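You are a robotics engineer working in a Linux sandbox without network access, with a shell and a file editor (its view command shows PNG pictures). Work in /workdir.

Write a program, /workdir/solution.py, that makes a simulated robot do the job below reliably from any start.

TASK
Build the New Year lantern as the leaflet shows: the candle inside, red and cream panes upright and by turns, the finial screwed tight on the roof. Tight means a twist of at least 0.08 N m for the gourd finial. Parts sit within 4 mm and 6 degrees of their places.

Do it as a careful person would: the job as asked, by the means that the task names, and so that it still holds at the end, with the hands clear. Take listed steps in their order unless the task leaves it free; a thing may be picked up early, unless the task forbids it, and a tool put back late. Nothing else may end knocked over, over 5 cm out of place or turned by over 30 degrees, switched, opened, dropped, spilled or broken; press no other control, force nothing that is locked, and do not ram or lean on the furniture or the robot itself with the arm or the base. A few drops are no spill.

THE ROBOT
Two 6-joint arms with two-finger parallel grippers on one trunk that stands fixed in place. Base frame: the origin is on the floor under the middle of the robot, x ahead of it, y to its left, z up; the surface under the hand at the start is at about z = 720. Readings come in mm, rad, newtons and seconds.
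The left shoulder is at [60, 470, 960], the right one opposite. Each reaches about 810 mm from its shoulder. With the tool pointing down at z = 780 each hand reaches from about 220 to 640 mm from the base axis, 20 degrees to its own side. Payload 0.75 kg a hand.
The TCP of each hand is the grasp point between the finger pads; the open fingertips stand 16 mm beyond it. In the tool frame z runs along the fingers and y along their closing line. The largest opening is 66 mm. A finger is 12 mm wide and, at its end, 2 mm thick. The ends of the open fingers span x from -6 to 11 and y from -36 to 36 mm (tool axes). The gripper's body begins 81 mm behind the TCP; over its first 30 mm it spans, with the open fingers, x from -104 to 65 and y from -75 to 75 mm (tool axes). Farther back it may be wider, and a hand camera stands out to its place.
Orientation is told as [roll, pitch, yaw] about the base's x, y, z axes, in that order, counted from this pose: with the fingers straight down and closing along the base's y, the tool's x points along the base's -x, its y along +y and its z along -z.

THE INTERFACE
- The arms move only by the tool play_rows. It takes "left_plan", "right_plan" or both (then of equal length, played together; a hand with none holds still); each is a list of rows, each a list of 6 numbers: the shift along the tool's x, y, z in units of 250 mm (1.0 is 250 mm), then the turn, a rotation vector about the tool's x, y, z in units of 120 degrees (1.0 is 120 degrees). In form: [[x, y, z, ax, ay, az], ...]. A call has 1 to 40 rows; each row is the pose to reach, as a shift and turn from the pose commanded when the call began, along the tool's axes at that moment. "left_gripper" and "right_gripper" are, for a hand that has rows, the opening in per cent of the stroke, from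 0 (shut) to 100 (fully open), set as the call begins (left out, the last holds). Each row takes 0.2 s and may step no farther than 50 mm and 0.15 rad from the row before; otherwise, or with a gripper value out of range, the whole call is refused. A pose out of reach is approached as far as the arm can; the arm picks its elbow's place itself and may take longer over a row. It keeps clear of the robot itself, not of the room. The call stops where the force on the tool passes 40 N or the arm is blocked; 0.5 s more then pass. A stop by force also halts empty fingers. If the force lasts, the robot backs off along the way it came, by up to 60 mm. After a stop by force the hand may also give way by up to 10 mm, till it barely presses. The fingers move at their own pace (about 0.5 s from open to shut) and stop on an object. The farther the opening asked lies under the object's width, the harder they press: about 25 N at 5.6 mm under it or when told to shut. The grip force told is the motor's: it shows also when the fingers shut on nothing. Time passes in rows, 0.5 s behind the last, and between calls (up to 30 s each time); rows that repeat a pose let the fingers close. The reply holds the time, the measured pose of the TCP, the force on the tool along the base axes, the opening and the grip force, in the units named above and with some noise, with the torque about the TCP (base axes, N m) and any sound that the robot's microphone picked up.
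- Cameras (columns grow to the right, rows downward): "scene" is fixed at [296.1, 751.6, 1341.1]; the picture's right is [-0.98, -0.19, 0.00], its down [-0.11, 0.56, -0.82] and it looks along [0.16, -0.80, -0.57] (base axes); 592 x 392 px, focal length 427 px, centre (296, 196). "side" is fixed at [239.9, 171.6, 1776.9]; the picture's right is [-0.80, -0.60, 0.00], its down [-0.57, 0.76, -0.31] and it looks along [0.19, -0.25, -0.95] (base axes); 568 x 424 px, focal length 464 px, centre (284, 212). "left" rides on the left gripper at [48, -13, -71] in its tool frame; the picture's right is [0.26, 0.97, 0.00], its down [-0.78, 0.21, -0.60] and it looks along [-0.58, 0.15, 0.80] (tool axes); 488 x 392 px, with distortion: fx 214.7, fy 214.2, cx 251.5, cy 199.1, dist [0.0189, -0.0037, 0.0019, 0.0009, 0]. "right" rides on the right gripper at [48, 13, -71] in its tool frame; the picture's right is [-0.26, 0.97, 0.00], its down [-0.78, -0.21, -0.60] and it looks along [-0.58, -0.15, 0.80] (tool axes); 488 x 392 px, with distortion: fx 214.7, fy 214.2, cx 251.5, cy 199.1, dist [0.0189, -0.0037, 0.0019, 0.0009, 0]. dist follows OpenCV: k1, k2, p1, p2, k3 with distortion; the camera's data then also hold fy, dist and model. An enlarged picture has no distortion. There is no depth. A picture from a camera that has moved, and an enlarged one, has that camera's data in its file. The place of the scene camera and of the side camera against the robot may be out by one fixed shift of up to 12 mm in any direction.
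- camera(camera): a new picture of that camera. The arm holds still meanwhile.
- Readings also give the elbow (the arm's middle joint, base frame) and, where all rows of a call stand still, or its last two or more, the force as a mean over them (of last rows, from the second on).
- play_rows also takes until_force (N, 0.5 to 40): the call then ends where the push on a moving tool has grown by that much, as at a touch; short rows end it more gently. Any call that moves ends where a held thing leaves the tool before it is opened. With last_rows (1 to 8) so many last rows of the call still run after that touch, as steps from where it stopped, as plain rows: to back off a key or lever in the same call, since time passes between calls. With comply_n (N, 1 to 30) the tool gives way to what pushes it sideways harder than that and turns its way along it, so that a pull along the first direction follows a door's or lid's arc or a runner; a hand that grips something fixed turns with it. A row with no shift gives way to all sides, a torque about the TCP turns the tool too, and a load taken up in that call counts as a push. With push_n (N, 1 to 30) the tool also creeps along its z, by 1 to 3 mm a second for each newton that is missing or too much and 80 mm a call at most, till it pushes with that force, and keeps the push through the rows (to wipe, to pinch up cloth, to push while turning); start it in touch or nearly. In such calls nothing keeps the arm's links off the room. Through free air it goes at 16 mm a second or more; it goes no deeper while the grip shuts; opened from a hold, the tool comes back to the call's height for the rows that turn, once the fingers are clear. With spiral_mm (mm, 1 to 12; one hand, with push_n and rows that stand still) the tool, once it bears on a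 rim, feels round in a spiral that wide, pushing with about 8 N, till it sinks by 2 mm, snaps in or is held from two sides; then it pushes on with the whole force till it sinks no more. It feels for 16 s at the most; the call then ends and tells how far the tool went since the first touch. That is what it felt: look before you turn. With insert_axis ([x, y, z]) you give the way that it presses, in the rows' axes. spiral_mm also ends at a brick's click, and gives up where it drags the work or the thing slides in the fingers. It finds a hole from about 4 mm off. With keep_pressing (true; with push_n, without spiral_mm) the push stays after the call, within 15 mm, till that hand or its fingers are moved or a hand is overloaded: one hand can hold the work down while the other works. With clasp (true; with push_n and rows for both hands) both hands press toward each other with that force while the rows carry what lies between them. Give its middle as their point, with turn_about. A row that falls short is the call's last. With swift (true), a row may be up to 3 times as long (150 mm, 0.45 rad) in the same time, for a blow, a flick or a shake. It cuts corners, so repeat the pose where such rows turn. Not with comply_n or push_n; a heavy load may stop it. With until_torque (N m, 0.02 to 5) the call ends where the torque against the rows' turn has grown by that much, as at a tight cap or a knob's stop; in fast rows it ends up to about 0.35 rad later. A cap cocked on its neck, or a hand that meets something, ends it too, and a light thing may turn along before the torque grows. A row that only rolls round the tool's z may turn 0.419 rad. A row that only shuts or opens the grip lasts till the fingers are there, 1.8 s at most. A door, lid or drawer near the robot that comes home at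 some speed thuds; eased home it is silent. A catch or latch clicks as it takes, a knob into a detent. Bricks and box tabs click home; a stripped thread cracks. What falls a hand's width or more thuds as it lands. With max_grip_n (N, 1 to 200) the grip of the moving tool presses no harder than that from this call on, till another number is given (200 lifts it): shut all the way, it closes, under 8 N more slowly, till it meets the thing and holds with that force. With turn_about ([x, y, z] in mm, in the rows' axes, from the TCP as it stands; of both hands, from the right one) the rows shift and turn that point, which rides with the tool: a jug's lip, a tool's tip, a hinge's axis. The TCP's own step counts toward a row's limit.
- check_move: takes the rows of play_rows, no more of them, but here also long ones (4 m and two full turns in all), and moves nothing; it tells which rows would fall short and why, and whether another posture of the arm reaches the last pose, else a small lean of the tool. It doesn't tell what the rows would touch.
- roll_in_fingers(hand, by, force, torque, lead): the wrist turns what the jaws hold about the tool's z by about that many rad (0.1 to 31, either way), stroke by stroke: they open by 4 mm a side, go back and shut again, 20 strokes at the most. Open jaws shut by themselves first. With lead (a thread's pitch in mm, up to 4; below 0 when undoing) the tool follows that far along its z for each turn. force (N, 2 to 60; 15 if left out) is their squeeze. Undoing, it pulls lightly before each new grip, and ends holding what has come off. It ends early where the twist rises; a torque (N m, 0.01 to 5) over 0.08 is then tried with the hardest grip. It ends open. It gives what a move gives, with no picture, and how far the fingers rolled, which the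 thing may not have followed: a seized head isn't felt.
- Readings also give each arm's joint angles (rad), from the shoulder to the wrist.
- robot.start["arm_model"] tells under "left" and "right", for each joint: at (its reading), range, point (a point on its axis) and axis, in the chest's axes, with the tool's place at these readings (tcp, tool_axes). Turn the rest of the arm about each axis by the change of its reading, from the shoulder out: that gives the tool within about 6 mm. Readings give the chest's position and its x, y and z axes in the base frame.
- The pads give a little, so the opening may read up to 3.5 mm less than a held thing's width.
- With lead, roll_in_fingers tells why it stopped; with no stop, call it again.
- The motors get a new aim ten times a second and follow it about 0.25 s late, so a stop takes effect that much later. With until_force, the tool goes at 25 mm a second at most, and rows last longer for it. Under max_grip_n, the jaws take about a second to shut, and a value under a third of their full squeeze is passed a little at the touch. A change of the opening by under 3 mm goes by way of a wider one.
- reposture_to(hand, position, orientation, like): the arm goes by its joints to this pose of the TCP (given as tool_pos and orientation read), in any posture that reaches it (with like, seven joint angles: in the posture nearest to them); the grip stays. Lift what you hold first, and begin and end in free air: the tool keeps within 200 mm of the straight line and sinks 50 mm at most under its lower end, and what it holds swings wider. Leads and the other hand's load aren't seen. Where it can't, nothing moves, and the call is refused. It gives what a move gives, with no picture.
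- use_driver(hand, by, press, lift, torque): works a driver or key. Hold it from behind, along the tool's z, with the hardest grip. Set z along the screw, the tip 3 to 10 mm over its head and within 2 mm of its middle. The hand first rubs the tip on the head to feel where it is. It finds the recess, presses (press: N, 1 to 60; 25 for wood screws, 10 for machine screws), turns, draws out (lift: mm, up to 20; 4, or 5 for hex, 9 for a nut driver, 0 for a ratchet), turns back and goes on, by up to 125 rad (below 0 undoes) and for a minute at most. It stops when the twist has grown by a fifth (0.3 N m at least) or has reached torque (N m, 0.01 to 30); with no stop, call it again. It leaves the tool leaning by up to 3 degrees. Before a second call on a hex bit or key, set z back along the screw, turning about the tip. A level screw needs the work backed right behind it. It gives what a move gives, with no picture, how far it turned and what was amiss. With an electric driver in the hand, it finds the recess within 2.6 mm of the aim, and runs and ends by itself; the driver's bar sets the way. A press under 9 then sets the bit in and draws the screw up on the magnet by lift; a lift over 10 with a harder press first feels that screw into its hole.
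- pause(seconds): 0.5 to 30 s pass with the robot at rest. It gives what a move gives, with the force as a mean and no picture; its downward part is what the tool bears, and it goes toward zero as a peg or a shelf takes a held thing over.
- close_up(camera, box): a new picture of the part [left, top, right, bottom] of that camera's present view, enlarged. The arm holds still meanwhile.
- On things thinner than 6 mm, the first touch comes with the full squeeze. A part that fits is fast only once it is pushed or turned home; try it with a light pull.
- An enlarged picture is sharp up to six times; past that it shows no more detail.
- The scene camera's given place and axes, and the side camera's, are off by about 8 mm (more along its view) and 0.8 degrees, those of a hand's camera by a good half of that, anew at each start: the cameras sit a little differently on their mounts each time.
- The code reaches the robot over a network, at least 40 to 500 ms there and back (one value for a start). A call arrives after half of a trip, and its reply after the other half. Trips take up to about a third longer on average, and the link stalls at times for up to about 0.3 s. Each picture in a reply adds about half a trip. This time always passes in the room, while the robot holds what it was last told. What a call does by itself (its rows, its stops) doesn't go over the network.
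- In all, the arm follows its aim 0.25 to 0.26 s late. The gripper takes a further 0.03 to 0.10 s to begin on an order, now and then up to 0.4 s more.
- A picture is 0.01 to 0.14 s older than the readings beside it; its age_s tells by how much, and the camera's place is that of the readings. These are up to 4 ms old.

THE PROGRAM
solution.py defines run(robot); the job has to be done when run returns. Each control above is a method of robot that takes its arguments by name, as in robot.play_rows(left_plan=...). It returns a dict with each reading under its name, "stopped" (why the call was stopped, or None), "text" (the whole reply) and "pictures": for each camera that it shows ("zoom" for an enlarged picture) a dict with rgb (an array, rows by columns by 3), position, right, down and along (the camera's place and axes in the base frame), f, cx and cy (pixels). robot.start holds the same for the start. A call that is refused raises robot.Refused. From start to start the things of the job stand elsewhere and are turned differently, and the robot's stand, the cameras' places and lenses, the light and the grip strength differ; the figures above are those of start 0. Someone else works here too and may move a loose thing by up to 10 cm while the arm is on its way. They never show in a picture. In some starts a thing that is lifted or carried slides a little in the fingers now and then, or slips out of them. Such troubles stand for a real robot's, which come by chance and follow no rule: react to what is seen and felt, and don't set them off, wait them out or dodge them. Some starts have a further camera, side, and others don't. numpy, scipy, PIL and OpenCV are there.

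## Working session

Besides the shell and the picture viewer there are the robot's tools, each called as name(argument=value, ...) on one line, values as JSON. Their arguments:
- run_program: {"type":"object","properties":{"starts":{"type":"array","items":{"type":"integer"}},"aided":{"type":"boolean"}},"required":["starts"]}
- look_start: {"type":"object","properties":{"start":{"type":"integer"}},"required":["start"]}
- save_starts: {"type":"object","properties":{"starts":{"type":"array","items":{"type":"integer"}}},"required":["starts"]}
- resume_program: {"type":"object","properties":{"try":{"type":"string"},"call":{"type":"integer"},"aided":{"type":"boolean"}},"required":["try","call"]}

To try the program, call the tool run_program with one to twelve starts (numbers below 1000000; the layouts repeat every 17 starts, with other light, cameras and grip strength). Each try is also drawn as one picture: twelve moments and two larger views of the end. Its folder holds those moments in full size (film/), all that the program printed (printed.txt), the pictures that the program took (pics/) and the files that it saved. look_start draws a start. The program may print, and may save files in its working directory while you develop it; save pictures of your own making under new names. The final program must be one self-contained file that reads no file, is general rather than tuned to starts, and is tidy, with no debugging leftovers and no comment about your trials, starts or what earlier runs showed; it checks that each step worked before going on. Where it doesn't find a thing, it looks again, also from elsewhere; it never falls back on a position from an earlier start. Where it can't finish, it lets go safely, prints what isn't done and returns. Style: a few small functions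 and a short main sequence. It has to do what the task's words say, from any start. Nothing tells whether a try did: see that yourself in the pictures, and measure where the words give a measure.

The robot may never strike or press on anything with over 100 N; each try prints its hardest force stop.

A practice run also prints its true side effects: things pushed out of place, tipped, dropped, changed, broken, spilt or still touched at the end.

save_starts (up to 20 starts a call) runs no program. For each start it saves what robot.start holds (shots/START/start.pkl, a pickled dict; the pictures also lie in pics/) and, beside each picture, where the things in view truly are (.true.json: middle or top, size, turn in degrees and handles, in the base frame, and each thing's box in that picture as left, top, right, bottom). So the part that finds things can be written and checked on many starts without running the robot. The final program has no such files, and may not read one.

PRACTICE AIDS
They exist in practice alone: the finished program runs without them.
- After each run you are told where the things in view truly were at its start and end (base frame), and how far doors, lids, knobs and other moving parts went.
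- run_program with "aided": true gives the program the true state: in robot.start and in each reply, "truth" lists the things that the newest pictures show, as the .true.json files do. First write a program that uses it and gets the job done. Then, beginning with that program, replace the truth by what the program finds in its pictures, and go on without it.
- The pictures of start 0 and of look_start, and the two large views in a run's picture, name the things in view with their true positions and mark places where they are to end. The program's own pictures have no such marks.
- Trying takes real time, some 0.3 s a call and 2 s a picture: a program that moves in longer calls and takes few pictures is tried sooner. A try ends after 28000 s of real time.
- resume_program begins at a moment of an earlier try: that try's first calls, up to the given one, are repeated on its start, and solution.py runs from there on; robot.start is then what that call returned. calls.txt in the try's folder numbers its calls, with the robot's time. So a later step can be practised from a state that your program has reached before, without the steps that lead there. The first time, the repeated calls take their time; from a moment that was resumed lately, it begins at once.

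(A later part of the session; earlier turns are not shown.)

run_program(starts=[58,59,60,61,62,63,64,65,66,67,68,69])

```text
start 58: the program ran to its end; ended at 1504 s after 741 calls; force stops 0; side effects: none; picture: runs/034_start58/film.png
truly, at the start (base frame, mm): lantern base middle [339.0, 9.0, 739.0], turned -38.0 degrees; lantern post middle [450.0, 415.0, 798.0], turned -90.0 degrees; lantern post middle [450.0, 375.0, 798.0], turned -90.0 degrees; lantern post middle [450.0, 335.0, 798.0], turned -90.0 degrees; lantern post middle [450.0, 295.0, 798.0], turned -90.0 degrees; lantern post middle [450.0, 255.0, 798.0], turned -90.0 degrees; lantern post middle [450.0, 215.0, 798.0], turned -90.0 degrees; lantern crown middle [664.0, 374.0, 741.0], turned 82.0 degrees; battery candle middle [520.0, 220.0, 761.0], turned -90.0 degrees; red lantern pane middle [442.0, -233.0, 787.0], turned -90.0 degrees; cream lantern pane middle [442.0, -397.0, 787.0], turned -90.0 degrees; red lantern pane middle [442.0, -315.0, 787.0], turned -90.0 degrees; cream lantern pane middle [495.0, -233.0, 787.0], turned -90.0 degrees; red lantern pane middle [495.0, -397.0, 787.0], turned -90.0 degrees; cream lantern pane middle [495.0, -315.0, 787.0], turned -90.0 degrees; lantern roof middle [638.0, -346.0, 765.0], turned 154.0 degrees
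truly, at the end (base frame, mm): lantern base middle [280.0, -84.0, 739.0], turned -31.0 degrees; lantern post middle [282.0, -14.0, 813.0], turned -168.0 degrees; lantern post middle [220.0, -47.0, 813.0], turned 162.0 degrees; lantern post middle [342.0, -50.0, 813.0], turned 143.0 degrees; lantern post middle [219.0, -117.0, 813.0], turned 163.0 degrees; lantern post middle [340.0, -120.0, 813.0], turned 163.0 degrees; lantern post middle [279.0, -154.0, 813.0], turned 163.0 degrees; lantern crown middle [280.0, -84.0, 877.0], turned 28.0 degrees; battery candle middle [281.0, -84.0, 776.0], turned -31.0 degrees; red lantern pane middle [310.0, -31.0, 802.0], turned 149.0 degrees; cream lantern pane middle [341.0, -86.0, 802.0], turned -91.0 degrees; red lantern pane middle [310.0, -137.0, 802.0], turned -151.0 degrees; cream lantern pane middle [251.0, -31.0, 802.0], turned -151.0 degrees; red lantern pane middle [220.0, -83.0, 802.0], turned -91.0 degrees; cream lantern pane middle [249.0, -135.0, 802.0], turned 149.0 degrees; lantern roof middle [280.0, -84.0, 918.0], turned -152.0 degrees
FIND AGAIN finial16 102
SLIPPED roof15 526
FIND AGAIN roof15 526
The lantern is built.

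start 59: the program ran to its end; ended at 1461 s after 660 calls; force stops 0; side effects: none; picture: runs/034_start59/film.png
truly, at the start (base frame, mm): lantern base middle [535.0, 50.0, 739.0], turned -90.0 degrees; lantern post middle [450.0, 465.0, 798.0], turned -90.0 degrees; lantern post middle [450.0, 425.0, 798.0], turned -90.0 degrees; lantern post middle [450.0, 385.0, 798.0], turned -90.0 degrees; lantern post middle [450.0, 345.0, 798.0], turned -90.0 degrees; lantern post middle [450.0, 305.0, 798.0], turned -90.0 degrees; lantern post middle [450.0, 265.0, 798.0], turned -90.0 degrees; lantern crown middle [605.0, 395.0, 742.0], turned -90.0 degrees; battery candle middle [520.0, 270.0, 761.0], turned -90.0 degrees; red lantern pane middle [442.0, -183.0, 787.0], turned -90.0 degrees; cream lantern pane middle [442.0, -347.0, 787.0], turned -90.0 degrees; red lantern pane middle [442.0, -265.0, 787.0], turned -90.0 degrees; cream lantern pane middle [495.0, -183.0, 787.0], turned -90.0 degrees; red lantern pane middle [495.0, -347.0, 787.0], turned -90.0 degrees; cream lantern pane middle [495.0, -265.0, 787.0], turned -90.0 degrees; lantern roof middle [603.0, -321.0, 765.0], turned 93.0 degrees
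truly, at the end (base frame, mm): lantern base middle [288.0, -71.0, 739.0], turned -120.0 degrees; lantern post middle [253.0, -11.0, 813.0], turned -164.0 degrees; lantern post middle [323.0, -11.0, 813.0], turned 130.0 degrees; lantern post middle [218.0, -72.0, 813.0], turned 117.0 degrees; lantern post middle [358.0, -71.0, 813.0], turned 157.0 degrees; lantern post middle [253.0, -132.0, 813.0], turned 155.0 degrees; lantern post middle [323.0, -131.0, 813.0], turned 164.0 degrees; lantern crown middle [288.0, -71.0, 877.0], turned -120.0 degrees; battery candle middle [288.0, -72.0, 776.0], turned -15.0 degrees; red lantern pane middle [341.0, -41.0, 802.0], turned -60.0 degrees; cream lantern pane middle [341.0, -102.0, 802.0], turned -120.0 degrees; red lantern pane middle [236.0, -42.0, 802.0], turned -120.0 degrees; cream lantern pane middle [288.0, -10.0, 802.0], turned -180.0 degrees; red lantern pane middle [289.0, -131.0, 802.0], turned -180.0 degrees; cream lantern pane middle [236.0, -101.0, 802.0], turned -60.0 degrees; lantern roof middle [288.0, -71.0, 918.0], turned 121.0 degrees
The lantern is built.

start 60: the program ran to its end; ended at 242 s after 109 calls; force stops 0; side effects: none; picture: runs/034_start60/film.png
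truly, at the start (base frame, mm): lantern base middle [350.0, 5.0, 739.0], turned 100.0 degrees; lantern post middle [450.0, 415.0, 798.0], turned -90.0 degrees; lantern post middle [450.0, 375.0, 798.0], turned -90.0 degrees; lantern post middle [450.0, 335.0, 798.0], turned -90.0 degrees; lantern post middle [450.0, 295.0, 798.0], turned -90.0 degrees; lantern post middle [450.0, 255.0, 798.0], turned -90.0 degrees; lantern post middle [450.0, 215.0, 798.0], turned -90.0 degrees; lantern crown middle [605.0, 345.0, 742.0], turned -90.0 degrees; battery candle middle [520.0, 220.0, 761.0], turned -90.0 degrees; red lantern pane middle [442.0, -233.0, 787.0], turned -90.0 degrees; cream lantern pane middle [442.0, -397.0, 787.0], turned -90.0 degrees; red lantern pane middle [442.0, -315.0, 787.0], turned -90.0 degrees; cream lantern pane middle [495.0, -233.0, 787.0], turned -90.0 degrees; red lantern pane middle [501.0, -397.0, 787.0], turned -90.0 degrees; cream lantern pane middle [495.0, -315.0, 787.0], turned -90.0 degrees; lantern roof middle [616.0, -315.0, 765.0], turned -90.0 degrees
truly, at the end (base frame, mm): lantern base middle [294.0, -75.0, 739.0], turned 45.0 degrees; lantern post middle [450.0, 415.0, 798.0], turned -90.0 degrees; lantern post middle [450.0, 375.0, 798.0], turned -90.0 degrees; lantern post middle [450.0, 335.0, 798.0], turned -90.0 degrees; lantern post middle [450.0, 295.0, 798.0], turned -90.0 degrees; lantern post middle [450.0, 255.0, 798.0], turned -90.0 degrees; lantern post middle [450.0, 215.0, 798.0], turned -90.0 degrees; lantern crown middle [605.0, 345.0, 742.0], turned -90.0 degrees; battery candle middle [295.0, -76.0, 776.0], turned -31.0 degrees; red lantern pane middle [442.0, -233.0, 787.0], turned -90.0 degrees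; cream lantern pane middle [442.0, -397.0, 787.0], turned -90.0 degrees; red lantern pane middle [442.0, -315.0, 787.0], turned -90.0 degrees; cream lantern pane middle [495.0, -233.0, 787.0], turned -90.0 degrees; red lantern pane middle [501.0, -397.0, 787.0], turned -90.0 degrees; cream lantern pane middle [495.0, -315.0, 787.0], turned -90.0 degrees; lantern roof middle [616.0, -315.0, 765.0], turned -90.0 degrees
FIND AGAIN finial16 104
fetch_finial: the finial is out of reach
fetch_finial: the finial is out of reach
Not done: fetch_finial, put_posts, put_panes, put_crown, put_roof, put_finial

start 61: the program ran to its end; ended at 1130 s after 645 calls; force stops 0; side effects: none; picture: runs/034_start61/film.png
truly, at the start (base frame, mm): lantern base middle [535.0, 50.0, 739.0], turned -90.0 degrees; lantern post middle [450.0, 465.0, 798.0], turned -90.0 degrees; lantern post middle [450.0, 425.0, 798.0], turned -90.0 degrees; lantern post middle [450.0, 385.0, 798.0], turned -90.0 degrees; lantern post middle [450.0, 345.0, 798.0], turned -90.0 degrees; lantern post middle [450.0, 305.0, 798.0], turned -90.0 degrees; lantern post middle [450.0, 265.0, 798.0], turned -90.0 degrees; lantern crown middle [605.0, 395.0, 742.0], turned -90.0 degrees; battery candle middle [520.0, 270.0, 761.0], turned -90.0 degrees; red lantern pane middle [442.0, -183.0, 787.0], turned -90.0 degrees; cream lantern pane middle [442.0, -347.0, 787.0], turned -90.0 degrees; red lantern pane middle [442.0, -265.0, 787.0], turned -90.0 degrees; cream lantern pane middle [495.0, -183.0, 787.0], turned -90.0 degrees; red lantern pane middle [495.0, -347.0, 787.0], turned -90.0 degrees; cream lantern pane middle [495.0, -265.0, 787.0], turned -90.0 degrees; lantern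 roof middle [643.0, -300.0, 765.0], turned 90.0 degrees
truly, at the end (base frame, mm): lantern base middle [295.0, -66.0, 739.0], turned -119.0 degrees; lantern post middle [259.0, -6.0, 813.0], turned -135.0 degrees; lantern post middle [329.0, -5.0, 813.0], turned 165.0 degrees; lantern post middle [225.0, -68.0, 813.0], turned 148.0 degrees; lantern post middle [365.0, -65.0, 813.0], turned 165.0 degrees; lantern post middle [261.0, -128.0, 813.0], turned 153.0 degrees; lantern post middle [331.0, -126.0, 813.0], turned 165.0 degrees; lantern crown middle [295.0, -67.0, 877.0], turned -119.0 degrees; battery candle middle [296.0, -66.0, 776.0], turned -14.0 degrees; red lantern pane middle [347.0, -35.0, 802.0], turned -59.0 degrees; cream lantern pane middle [348.0, -96.0, 802.0], turned -119.0 degrees; red lantern pane middle [242.0, -37.0, 802.0], turned -119.0 degrees; cream lantern pane middle [294.0, -5.0, 802.0], turned -179.0 degrees; red lantern pane middle [297.0, -127.0, 802.0], turned -179.0 degrees; cream lantern pane middle [244.0, -98.0, 802.0], turned -59.0 degrees; lantern roof middle [295.0, -67.0, 918.0], turned 121.0 degrees
The lantern is built.

start 62: the program ran to its end; ended at 1157 s after 666 calls; force stops 1, the hardest at 40 N; side effects: none; picture: runs/034_start62/film.png
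truly, at the start (base frame, mm): lantern base middle [535.0, -50.0, 739.0], turned -90.0 degrees; lantern post middle [450.0, 365.0, 798.0], turned -90.0 degrees; lantern post middle [450.0, 325.0, 798.0], turned -90.0 degrees; lantern post middle [450.0, 285.0, 798.0], turned -90.0 degrees; lantern post middle [450.0, 245.0, 798.0], turned -90.0 degrees; lantern post middle [450.0, 205.0, 798.0], turned -90.0 degrees; lantern post middle [450.0, 165.0, 798.0], turned -90.0 degrees; lantern crown middle [605.0, 295.0, 742.0], turned -90.0 degrees; battery candle middle [520.0, 170.0, 761.0], turned -90.0 degrees; red lantern pane middle [442.0, -283.0, 787.0], turned -90.0 degrees; cream lantern pane middle [442.0, -447.0, 787.0], turned -90.0 degrees; red lantern pane middle [442.0, -365.0, 787.0], turned -90.0 degrees; cream lantern pane middle [495.0, -283.0, 787.0], turned -90.0 degrees; red lantern pane middle [501.0, -447.0, 787.0], turned -90.0 degrees; cream lantern pane middle [495.0, -365.0, 787.0], turned -90.0 degrees; lantern roof middle [616.0, -365.0, 765.0], turned -90.0 degrees
truly, at the end (base frame, mm): lantern base middle [289.0, -73.0, 739.0], turned -30.0 degrees; lantern post middle [289.0, -3.0, 813.0], turned -166.0 degrees; lantern post middle [229.0, -38.0, 813.0], turned 135.0 degrees; lantern post middle [350.0, -38.0, 813.0], turned 167.0 degrees; lantern post middle [229.0, -108.0, 813.0], turned 165.0 degrees; lantern post middle [350.0, -108.0, 813.0], turned 175.0 degrees; lantern post middle [289.0, -143.0, 813.0], turned 135.0 degrees; lantern crown middle [289.0, -73.0, 877.0], turned -150.0 degrees; battery candle middle [289.0, -73.0, 776.0], turned -60.0 degrees; red lantern pane middle [350.0, -74.0, 802.0], turned -91.0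 degrees; cream lantern pane middle [318.0, -123.0, 802.0], turned -150.0 degrees; red lantern pane middle [259.0, -20.0, 802.0], turned -151.0 degrees; cream lantern pane middle [323.0, -17.0, 802.0], turned -30.0 degrees; red lantern pane middle [258.0, -125.0, 802.0], turned -30.0 degrees; cream lantern pane middle [229.0, -72.0, 802.0], turned -90.0 degrees; lantern roof middle [289.0, -72.0, 918.0], turned -30.0 degrees
The lantern is built.

start 63: the program ran to its end; ended at 1376 s after 642 calls; force stops 0; side effects: none; picture: runs/034_start63/film.png
truly, at the start (base frame, mm): lantern base middle [535.0, -50.0, 739.0], turned -90.0 degrees; lantern post middle [450.0, 365.0, 798.0], turned -90.0 degrees; lantern post middle [450.0, 325.0, 798.0], turned -90.0 degrees; lantern post middle [450.0, 285.0, 798.0], turned -90.0 degrees; lantern post middle [450.0, 245.0, 798.0], turned -90.0 degrees; lantern post middle [450.0, 205.0, 798.0], turned -90.0 degrees; lantern post middle [450.0, 165.0, 798.0], turned -90.0 degrees; lantern crown middle [605.0, 295.0, 742.0], turned -90.0 degrees; battery candle middle [520.0, 170.0, 761.0], turned -90.0 degrees; red lantern pane middle [442.0, -283.0, 787.0], turned -90.0 degrees; cream lantern pane middle [442.0, -447.0, 787.0], turned -90.0 degrees; red lantern pane middle [442.0, -365.0, 787.0], turned -90.0 degrees; cream lantern pane middle [495.0, -283.0, 787.0], turned -90.0 degrees; red lantern pane middle [501.0, -447.0, 787.0], turned -90.0 degrees; cream lantern pane middle [495.0, -365.0, 787.0], turned -90.0 degrees; lantern roof middle [616.0, -365.0, 765.0], turned -90.0 degrees
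truly, at the end (base frame, mm): lantern base middle [292.0, -70.0, 739.0], turned -15.0 degrees; lantern post middle [273.0, -3.0, 813.0], turned -138.0 degrees; lantern post middle [224.0, -52.0, 813.0], turned 147.0 degrees; lantern post middle [341.0, -21.0, 813.0], turned 179.0 degrees; lantern post middle [242.0, -120.0, 813.0], turned 150.0 degrees; lantern post middle [359.0, -88.0, 813.0], turned 163.0 degrees; lantern post middle [310.0, -138.0, 813.0], turned 164.0 degrees; lantern crown middle [291.0, -71.0, 877.0], turned -135.0 degrees; battery candle middle [291.0, -70.0, 776.0], turned -60.0 degrees; red lantern pane middle [351.0, -54.0, 802.0], turned -75.0 degrees; cream lantern pane middle [335.0, -113.0, 802.0], turned -135.0 degrees; red lantern pane middle [249.0, -27.0, 802.0], turned -135.0 degrees; cream lantern pane middle [306.0, -12.0, 802.0], turned 165.0 degrees; red lantern pane middle [277.0, -128.0, 802.0], turned -15.0 degrees; cream lantern pane middle [234.0, -85.0, 802.0], turned -75.0 degrees; lantern roof middle [291.0, -71.0, 918.0], turned -15.0 degrees
The lantern is built.

start 64: the program ran to its end; ended at 1432 s after 640 calls; force stops 0; side effects: none; picture: runs/034_start64/film.png
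truly, at the start (base frame, mm): lantern base middle [535.0, 0.0, 739.0], turned -90.0 degrees; lantern post middle [450.0, 415.0, 798.0], turned -90.0 degrees; lantern post middle [450.0, 375.0, 798.0], turned -90.0 degrees; lantern post middle [450.0, 335.0, 798.0], turned -90.0 degrees; lantern post middle [450.0, 295.0, 798.0], turned -90.0 degrees; lantern post middle [450.0, 255.0, 798.0], turned -90.0 degrees; lantern post middle [450.0, 215.0, 798.0], turned -90.0 degrees; lantern crown middle [605.0, 345.0, 742.0], turned -90.0 degrees; battery candle middle [520.0, 220.0, 761.0], turned -90.0 degrees; red lantern pane middle [442.0, -233.0, 787.0], turned -90.0 degrees; cream lantern pane middle [442.0, -397.0, 787.0], turned -90.0 degrees; red lantern pane middle [442.0, -315.0, 787.0], turned -90.0 degrees; cream lantern pane middle [495.0, -233.0, 787.0], turned -90.0 degrees; red lantern pane middle [495.0, -397.0, 787.0], turned -90.0 degrees; cream lantern pane middle [495.0, -315.0, 787.0], turned -90.0 degrees; lantern roof middle [641.0, -328.0, 765.0], turned -172.0 degrees
truly, at the end (base frame, mm): lantern base middle [288.0, -72.0, 739.0], turned 15.0 degrees; lantern post middle [238.0, -23.0, 813.0], turned -121.0 degrees; lantern post middle [306.0, -5.0, 813.0], turned 169.0 degrees; lantern post middle [221.0, -91.0, 813.0], turned 150.0 degrees; lantern post middle [356.0, -54.0, 813.0], turned 164.0 degrees; lantern post middle [270.0, -140.0, 813.0], turned 149.0 degrees; lantern post middle [338.0, -122.0, 813.0], turned 165.0 degrees; lantern crown middle [288.0, -74.0, 877.0], turned -105.0 degrees; battery candle middle [289.0, -73.0, 776.0], turned -30.0 degrees; red lantern pane middle [330.0, -29.0, 802.0], turned -45.0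 degrees; cream lantern pane middle [346.0, -88.0, 802.0], turned -104.0 degrees; red lantern pane middle [230.0, -57.0, 802.0], turned -105.0 degrees; cream lantern pane middle [272.0, -14.0, 802.0], turned -165.0 degrees; red lantern pane middle [304.0, -131.0, 802.0], turned -165.0 degrees; cream lantern pane middle [245.0, -115.0, 802.0], turned -44.0 degrees; lantern roof middle [288.0, -73.0, 918.0], turned -104.0 degrees
The lantern is built.

start 65: the program ran to its end; ended at 1516 s after 736 calls; force stops 0; side effects: none; picture: runs/034_start65/film.png
truly, at the start (base frame, mm): lantern base middle [348.0, -32.0, 739.0], turned -134.0 degrees; lantern post middle [450.0, 365.0, 798.0], turned -90.0 degrees; lantern post middle [450.0, 325.0, 798.0], turned -90.0 degrees; lantern post middle [450.0, 285.0, 798.0], turned -90.0 degrees; lantern post middle [450.0, 245.0, 798.0], turned -90.0 degrees; lantern post middle [450.0, 205.0, 798.0], turned -90.0 degrees; lantern post middle [450.0, 165.0, 798.0], turned -90.0 degrees; lantern crown middle [688.0, 334.0, 741.0], turned -1.0 degrees; battery candle middle [520.0, 170.0, 761.0], turned -90.0 degrees; red lantern pane middle [442.0, -283.0, 787.0], turned -90.0 degrees; cream lantern pane middle [442.0, -447.0, 787.0], turned -90.0 degrees; red lantern pane middle [442.0, -365.0, 787.0], turned -90.0 degrees; cream lantern pane middle [495.0, -283.0, 787.0], turned -90.0 degrees; red lantern pane middle [501.0, -447.0, 787.0], turned -90.0 degrees; cream lantern pane middle [495.0, -365.0, 787.0], turned -90.0 degrees; lantern roof middle [616.0, -365.0, 765.0], turned -90.0 degrees
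truly, at the end (base frame, mm): lantern base middle [291.0, -76.0, 739.0], turned -150.0 degrees; lantern post middle [291.0, -6.0, 813.0], turned -167.0 degrees; lantern post middle [230.0, -41.0, 813.0], turned 154.0 degrees; lantern post middle [352.0, -41.0, 813.0], turned 164.0 degrees; lantern post middle [231.0, -111.0, 813.0], turned 152.0 degrees; lantern post middle [352.0, -111.0, 813.0], turned 165.0 degrees; lantern post middle [291.0, -146.0, 813.0], turned 134.0 degrees; lantern crown middle [291.0, -77.0, 877.0], turned -91.0 degrees; battery candle middle [291.0, -77.0, 776.0], turned -59.0 degrees; red lantern pane middle [322.0, -24.0, 802.0], turned 150.0 degrees; cream lantern pane middle [261.0, -23.0, 802.0], turned -150.0 degrees; red lantern pane middle [321.0, -129.0, 802.0], turned -150.0 degrees; cream lantern pane middle [352.0, -77.0, 802.0], turned -90.0 degrees; red lantern pane middle [231.0, -75.0, 802.0], turned -90.0 degrees; cream lantern pane middle [262.0, -129.0, 802.0], turned -30.0 degrees; lantern roof middle [291.0, -77.0, 918.0], turned -31.0 degrees
FIND AGAIN finial16 98
The lantern is built.

start 66: the program ran to its end; ended at 1174 s after 666 calls; force stops 0; side effects: none; picture: runs/034_start66/film.png
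truly, at the start (base frame, mm): lantern base middle [535.0, -50.0, 739.0], turned -90.0 degrees; lantern post middle [450.0, 365.0, 798.0], turned -90.0 degrees; lantern post middle [450.0, 325.0, 798.0], turned -90.0 degrees; lantern post middle [450.0, 285.0, 798.0], turned -90.0 degrees; lantern post middle [450.0, 245.0, 798.0], turned -90.0 degrees; lantern post middle [450.0, 205.0, 798.0], turned -90.0 degrees; lantern post middle [450.0, 165.0, 798.0], turned -90.0 degrees; lantern crown middle [689.0, 323.0, 740.0], turned 115.0 degrees; battery candle middle [520.0, 170.0, 761.0], turned -90.0 degrees; red lantern pane middle [442.0, -283.0, 787.0], turned -90.0 degrees; cream lantern pane middle [442.0, -447.0, 787.0], turned -90.0 degrees; red lantern pane middle [442.0, -365.0, 787.0], turned -90.0 degrees; cream lantern pane middle [495.0, -283.0, 787.0], turned -90.0 degrees; red lantern pane middle [501.0, -447.0, 787.0], turned -90.0 degrees; cream lantern pane middle [495.0, -365.0, 787.0], turned -90.0 degrees; lantern roof middle [616.0, -365.0, 765.0], turned -90.0 degrees
truly, at the end (base frame, mm): lantern base middle [297.0, -76.0, 739.0], turned -31.0 degrees; lantern post middle [299.0, -6.0, 813.0], turned -91.0 degrees; lantern post middle [237.0, -39.0, 813.0], turned 149.0 degrees; lantern post middle [359.0, -43.0, 813.0], turned 148.0 degrees; lantern post middle [236.0, -109.0, 813.0], turned 149.0 degrees; lantern post middle [357.0, -113.0, 813.0], turned 167.0 degrees; lantern post middle [295.0, -146.0, 813.0], turned 166.0 degrees; lantern crown middle [297.0, -76.0, 877.0], turned 28.0 degrees; battery candle middle [297.0, -76.0, 776.0], turned -60.0 degrees; red lantern pane middle [268.0, -23.0, 802.0], turned -151.0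 degrees; cream lantern pane middle [237.0, -74.0, 802.0], turned -92.0 degrees; red lantern pane middle [358.0, -78.0, 802.0], turned -92.0 degrees; cream lantern pane middle [328.0, -24.0, 802.0], turned 149.0 degrees; red lantern pane middle [265.0, -127.0, 802.0], turned -31.0 degrees; cream lantern pane middle [327.0, -129.0, 802.0], turned -151.0 degrees; lantern roof middle [296.0, -76.0, 918.0], turned -32.0 degrees
The lantern is built.

start 67: the program ran to its end; ended at 1234 s after 682 calls; force stops 0; side effects: none; picture: runs/034_start67/film.png
truly, at the start (base frame, mm): lantern base middle [343.0, -11.0, 739.0], turned 163.0 degrees; lantern post middle [450.0, 465.0, 798.0], turned -90.0 degrees; lantern post middle [450.0, 425.0, 798.0], turned -90.0 degrees; lantern post middle [450.0, 385.0, 798.0], turned -90.0 degrees; lantern post middle [450.0, 345.0, 798.0], turned -90.0 degrees; lantern post middle [450.0, 305.0, 798.0], turned -90.0 degrees; lantern post middle [450.0, 265.0, 798.0], turned -90.0 degrees; lantern crown middle [605.0, 395.0, 742.0], turned -90.0 degrees; battery candle middle [520.0, 270.0, 761.0], turned -90.0 degrees; red lantern pane middle [442.0, -183.0, 787.0], turned -90.0 degrees; cream lantern pane middle [442.0, -347.0, 787.0], turned -90.0 degrees; red lantern pane middle [442.0, -265.0, 787.0], turned -90.0 degrees; cream lantern pane middle [495.0, -183.0, 787.0], turned -90.0 degrees; red lantern pane middle [495.0, -347.0, 787.0], turned -90.0 degrees; cream lantern pane middle [495.0, -265.0, 787.0], turned -90.0 degrees; lantern roof middle [627.0, -307.0, 765.0], turned -166.0 degrees
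truly, at the end (base frame, mm): lantern base middle [291.0, -69.0, 739.0], turned 165.0 degrees; lantern post middle [272.0, -2.0, 813.0], turned -151.0 degrees; lantern post middle [223.0, -51.0, 813.0], turned 145.0 degrees; lantern post middle [340.0, -20.0, 813.0], turned 163.0 degrees; lantern post middle [241.0, -119.0, 813.0], turned 150.0 degrees; lantern post middle [358.0, -87.0, 813.0], turned 167.0 degrees; lantern post middle [309.0, -137.0, 813.0], turned 149.0 degrees; lantern crown middle [290.0, -70.0, 877.0], turned -135.0 degrees; battery candle middle [291.0, -70.0, 776.0], turned -15.0 degrees; red lantern pane middle [307.0, -11.0, 802.0], turned 165.0 degrees; cream lantern pane middle [248.0, -26.0, 802.0], turned -135.0 degrees; red lantern pane middle [334.0, -112.0, 802.0], turned -135.0 degrees; cream lantern pane middle [349.0, -53.0, 802.0], turned -75.0 degrees; cream lantern pane middle [275.0, -127.0, 802.0], turned -15.0 degrees; lantern roof middle [290.0, -70.0, 918.0], turned -135.0 degrees; gourd finial middle [289.0, -70.0, 966.0], turned -22.0 degrees
The lantern is built.

start 68: the program ran to its end; ended at 1191 s after 686 calls; force stops 0; side effects: none; picture: runs/034_start68/film.png
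truly, at the start (base frame, mm): lantern base middle [535.0, -50.0, 739.0], turned -90.0 degrees; lantern post middle [450.0, 365.0, 798.0], turned -90.0 degrees; lantern post middle [450.0, 325.0, 798.0], turned -90.0 degrees; lantern post middle [450.0, 285.0, 798.0], turned -90.0 degrees; lantern post middle [450.0, 245.0, 798.0], turned -90.0 degrees; lantern post middle [450.0, 205.0, 798.0], turned -90.0 degrees; lantern post middle [450.0, 165.0, 798.0], turned -90.0 degrees; lantern crown middle [605.0, 295.0, 742.0], turned -90.0 degrees; battery candle middle [520.0, 170.0, 761.0], turned -90.0 degrees; red lantern pane middle [442.0, -283.0, 787.0], turned -90.0 degrees; cream lantern pane middle [442.0, -447.0, 787.0], turned -90.0 degrees; red lantern pane middle [442.0, -365.0, 787.0], turned -90.0 degrees; cream lantern pane middle [495.0, -283.0, 787.0], turned -90.0 degrees; red lantern pane middle [501.0, -447.0, 787.0], turned -90.0 degrees; cream lantern pane middle [495.0, -365.0, 787.0], turned -90.0 degrees; lantern roof middle [616.0, -365.0, 765.0], turned -90.0 degrees
truly, at the end (base frame, mm): lantern base middle [290.0, -78.0, 739.0], turned -31.0 degrees; lantern post middle [291.0, -9.0, 813.0], turned 179.0 degrees; lantern post middle [230.0, -42.0, 813.0], turned 148.0 degrees; lantern post middle [351.0, -45.0, 813.0], turned 164.0 degrees; lantern post middle [229.0, -112.0, 813.0], turned 134.0 degrees; lantern post middle [350.0, -115.0, 813.0], turned 149.0 degrees; lantern post middle [289.0, -149.0, 813.0], turned 149.0 degrees; lantern crown middle [289.0, -79.0, 877.0], turned -151.0 degrees; battery candle middle [290.0, -79.0, 776.0], turned -59.0 degrees; red lantern pane middle [351.0, -79.0, 802.0], turned -92.0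 degrees; cream lantern pane middle [320.0, -131.0, 802.0], turned 30.0 degrees; red lantern pane middle [261.0, -26.0, 802.0], turned -151.0 degrees; cream lantern pane middle [321.0, -27.0, 802.0], turned 150.0 degrees; red lantern pane middle [258.0, -130.0, 802.0], turned 149.0 degrees; cream lantern pane middle [230.0, -77.0, 802.0], turned -91.0 degrees; lantern roof middle [289.0, -80.0, 918.0], turned -31.0 degrees
The lantern is built.

start 69: the program ran to its end; ended at 1239 s after 753 calls; force stops 0; side effects: none; picture: runs/034_start69/film.png
truly, at the start (base frame, mm): lantern base middle [535.0, 50.0, 739.0], turned -90.0 degrees; lantern post middle [450.0, 465.0, 798.0], turned -90.0 degrees; lantern post middle [450.0, 425.0, 798.0], turned -90.0 degrees; lantern post middle [450.0, 385.0, 798.0], turned -90.0 degrees; lantern post middle [450.0, 345.0, 798.0], turned -90.0 degrees; lantern post middle [450.0, 305.0, 798.0], turned -90.0 degrees; lantern post middle [450.0, 265.0, 798.0], turned -90.0 degrees; lantern crown middle [605.0, 395.0, 742.0], turned -90.0 degrees; battery candle middle [520.0, 270.0, 761.0], turned -90.0 degrees; red lantern pane middle [442.0, -183.0, 787.0], turned -90.0 degrees; cream lantern pane middle [442.0, -347.0, 787.0], turned -90.0 degrees; red lantern pane middle [442.0, -265.0, 787.0], turned -90.0 degrees; cream lantern pane middle [495.0, -183.0, 787.0], turned -90.0 degrees; red lantern pane middle [495.0, -347.0, 787.0], turned -90.0 degrees; cream lantern pane middle [495.0, -265.0, 787.0], turned -90.0 degrees; lantern roof middle [642.0, -331.0, 765.0], turned 167.0 degrees
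truly, at the end (base frame, mm): lantern base middle [296.0, -71.0, 739.0], turned -120.0 degrees; lantern post middle [261.0, -10.0, 813.0], turned 165.0 degrees; lantern post middle [331.0, -10.0, 813.0], turned 136.0 degrees; lantern post middle [226.0, -71.0, 813.0], turned 133.0 degrees; lantern post middle [366.0, -70.0, 813.0], turned 132.0 degrees; lantern post middle [261.0, -131.0, 813.0], turned 136.0 degrees; lantern post middle [331.0, -131.0, 813.0], turned 164.0 degrees; lantern crown middle [296.0, -71.0, 877.0], turned -120.0 degrees; battery candle middle [297.0, -71.0, 776.0], turned -15.0 degrees; red lantern pane middle [349.0, -40.0, 802.0], turned -60.0 degrees; cream lantern pane middle [348.0, -101.0, 802.0], turned -120.0 degrees; red lantern pane middle [244.0, -40.0, 802.0], turned -120.0 degrees; cream lantern pane middle [296.0, -10.0, 802.0], turned 180.0 degrees; red lantern pane middle [296.0, -129.0, 802.0], turned -180.0 degrees; cream lantern pane middle [244.0, -101.0, 802.0], turned -60.0 degrees; lantern roof middle [296.0, -71.0, 918.0], turned -119.0 degrees
FIND AGAIN base0 48
The lantern is built.
```

```bash
cd /workdir; sed -n '/STEP fetch_finial/,$p' runs/034_start60/log.txt | grep -v "^  \|thing \|move " | cut -c1-190 | head -30; grep -n "STOPPED\|STEP\|FITTED.* pane\|FITTED.*crown" runs/034_start62/log.txt | cut -c1-220
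```

```text
[96 197 268] STEP fetch_finial
[97 203 272]   travel r [ 300. -380. 1030.] err [1.4 0.8 0.5] [ 0.1  0.  -0.2] q [ 0.38 -0.43  2.1  -0.03  1.03 -0.04] cpu 0.1
[98 208 276]   travel l [531. 267. 954.] err [-0.6  0.7  0.1] [-0.1 -0.2  0.1] q [-0.41  0.49  1.4   0.01  0.82 -0.09] cpu 0.1
[98 208 276] STATE saved 98
[99 208 278]  guesses left finial 2 [0.57 0.26]
[100 208 280]   confirm finial [745. 265. 723.] True 0.77 [745.41 265.95 722.26] 
[100 208 280] STATE saved 100
[101 214 283]   travel l [ 300.  380. 1030.] err [ 0.5  0.2 -0.4] [-0.   0.  -0.2] q [-0.36 -0.43  2.09  0.    1.05 -0.07] cpu 0.1
[101 214 287] TAKE finial16 at [745.41 265.95 722.26] cost 5.40
[101 214 287]   plan l tilt 46 z 31 q [-0.3   1.33  0.7   0.09  0.31 -0.11] goal [460.53 -95.4  720.  ] [-0.93  1.25  0.88 -0.37  0.23  0.44]
[102 226 297]   travel l [740. 267. 795.] err [-3.7 -0.4 -1.5] [-0.  -0.4  0.1] q [-0.3   1.26  0.71  0.08  0.36 -0.17] cpu 0.2
[103 226 299]     measure l finial16 score 0.07 amount 93 f 736 moved [-0.4 -0.4  0.4] [ 0.1 -0.   0. ] sd [2.7 1.8 2.5] [0.6 0.7 0.4]
[104 226 300]     measure l finial16 score 0.09 amount 92 f 692 moved [-0.1 -0.  -0.6] [-0.1  0.1  0. ] sd [5.7 5.3 2.5] [0.6 0.7 0.4]
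[104 226 300] FIND AGAIN finial16 [745.41 265.95 722.26]
[105 231 304]   travel l [613. 299. 974.] err [ 0.4  0.2 -0.2] [ 0.1 -0.1  0.1] q [-0.3   0.7   1.    0.    1.01 -0.08] cpu 0.1
[105 231 304] STATE saved 105
[106 231 305]  guesses left finial 2 [0.59 0.44]
[107 231 307]   confirm finial [797.5 332.5 723. ] True 0.75 [798.23 333.67 722.36] 
[107 231 307] STATE saved 107
[107 231 307] FOUND AGAIN [798.23 333.67 722.36]
[108 239 315]   travel l [ 300.  380. 1030.] err [-0.3  0.  -0.3] [0.  0.  0.1] q [-0.36 -0.42  2.08  0.    1.05 -0.07] cpu 0.1
[108 239 316] TAKE finial16 at [798.23 333.67 722.36] cost inf
[108 239 316] FAILED Traceback (most recent call last):
<run_path>.Trouble: the finial is out of reach

[108 239 316] STATE saved 108
[108 239 316] STATE saved 108
[108 239 316] STEP fetch_finial
[109 242 319]   travel r [ 300. -380. 1030.] err [ 0.3  0.  -1.2] [ 0.1 -0.2 -0. ] q [ 0.37 -0.44  2.09 -0.03  1.03 -0.04] cpu 0.0
[109 242 320] TAKE finial16 at [798.23 333.67 722.36] cost inf
1:[0 0 0] STEP get_ready
72:[45 74 111] STEP put_candle
136:[82 146 213] STEP fetch_finial
163:[102 203 278] STEP put_posts
441:[244 430 604] STEP put_panes
510:[286 502 713] FITTED True red pane9 at [349.53 -71.67 802.24] in host [ -0.01 -60.51  20.21] off 0.1 lean 0.7
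564:[315 553 810] FITTED True red pane8 at [259.02 -19.   802.27] in host [52.73 30.73 20.34] off 0.5 lean 0.6
619:[343 603 898] FITTED True red pane10 at [ 259.69 -123.28  802.16] in host [-52.96  30.37  20.12] off 0.5 lean 0.8
668:[368 646 974] FITTED True cream pane12 at [320.54 -18.11 802.54] in host [ 53.   -30.3   20.54] off 0.5 lean 0.7
717:[393 692 1050] FITTED True cream pane11 at [ 320.41 -123.95  802.19] in host [-52.37 -30.37  20.1 ] off 0.1 lean 0.5
770:[421 741 1134] FITTED True cream pane13 at [229.86 -71.17 802.37] in host [ 0.28 60.72 20.38] off 0.3 lean 0.8
847:[457 800 1233] STEP put_crown
886:[477 842 1304] FITTED True crown14 at [290.   -71.84 877.23] in host [  0.07  -0.44 148.24] off 0.4 lean 0.2
889:[477 842 1304] STEP put_roof
933:[498 883 1368] STEP put_finial
1084:[627 1105 1819] STOPPED play_rows stopped in row 8 (right hand): the torque grew by the amount asked; the commanded pose is now the measured one
1087:[629 1107 1826] STOPPED play_rows stopped in row 4 (right hand): the force on the tool passed its limit at 40 N (the readings are from after the stop); the commanded pose is now the measured one
1142:[664 1145 1913] STEP withdraw
```

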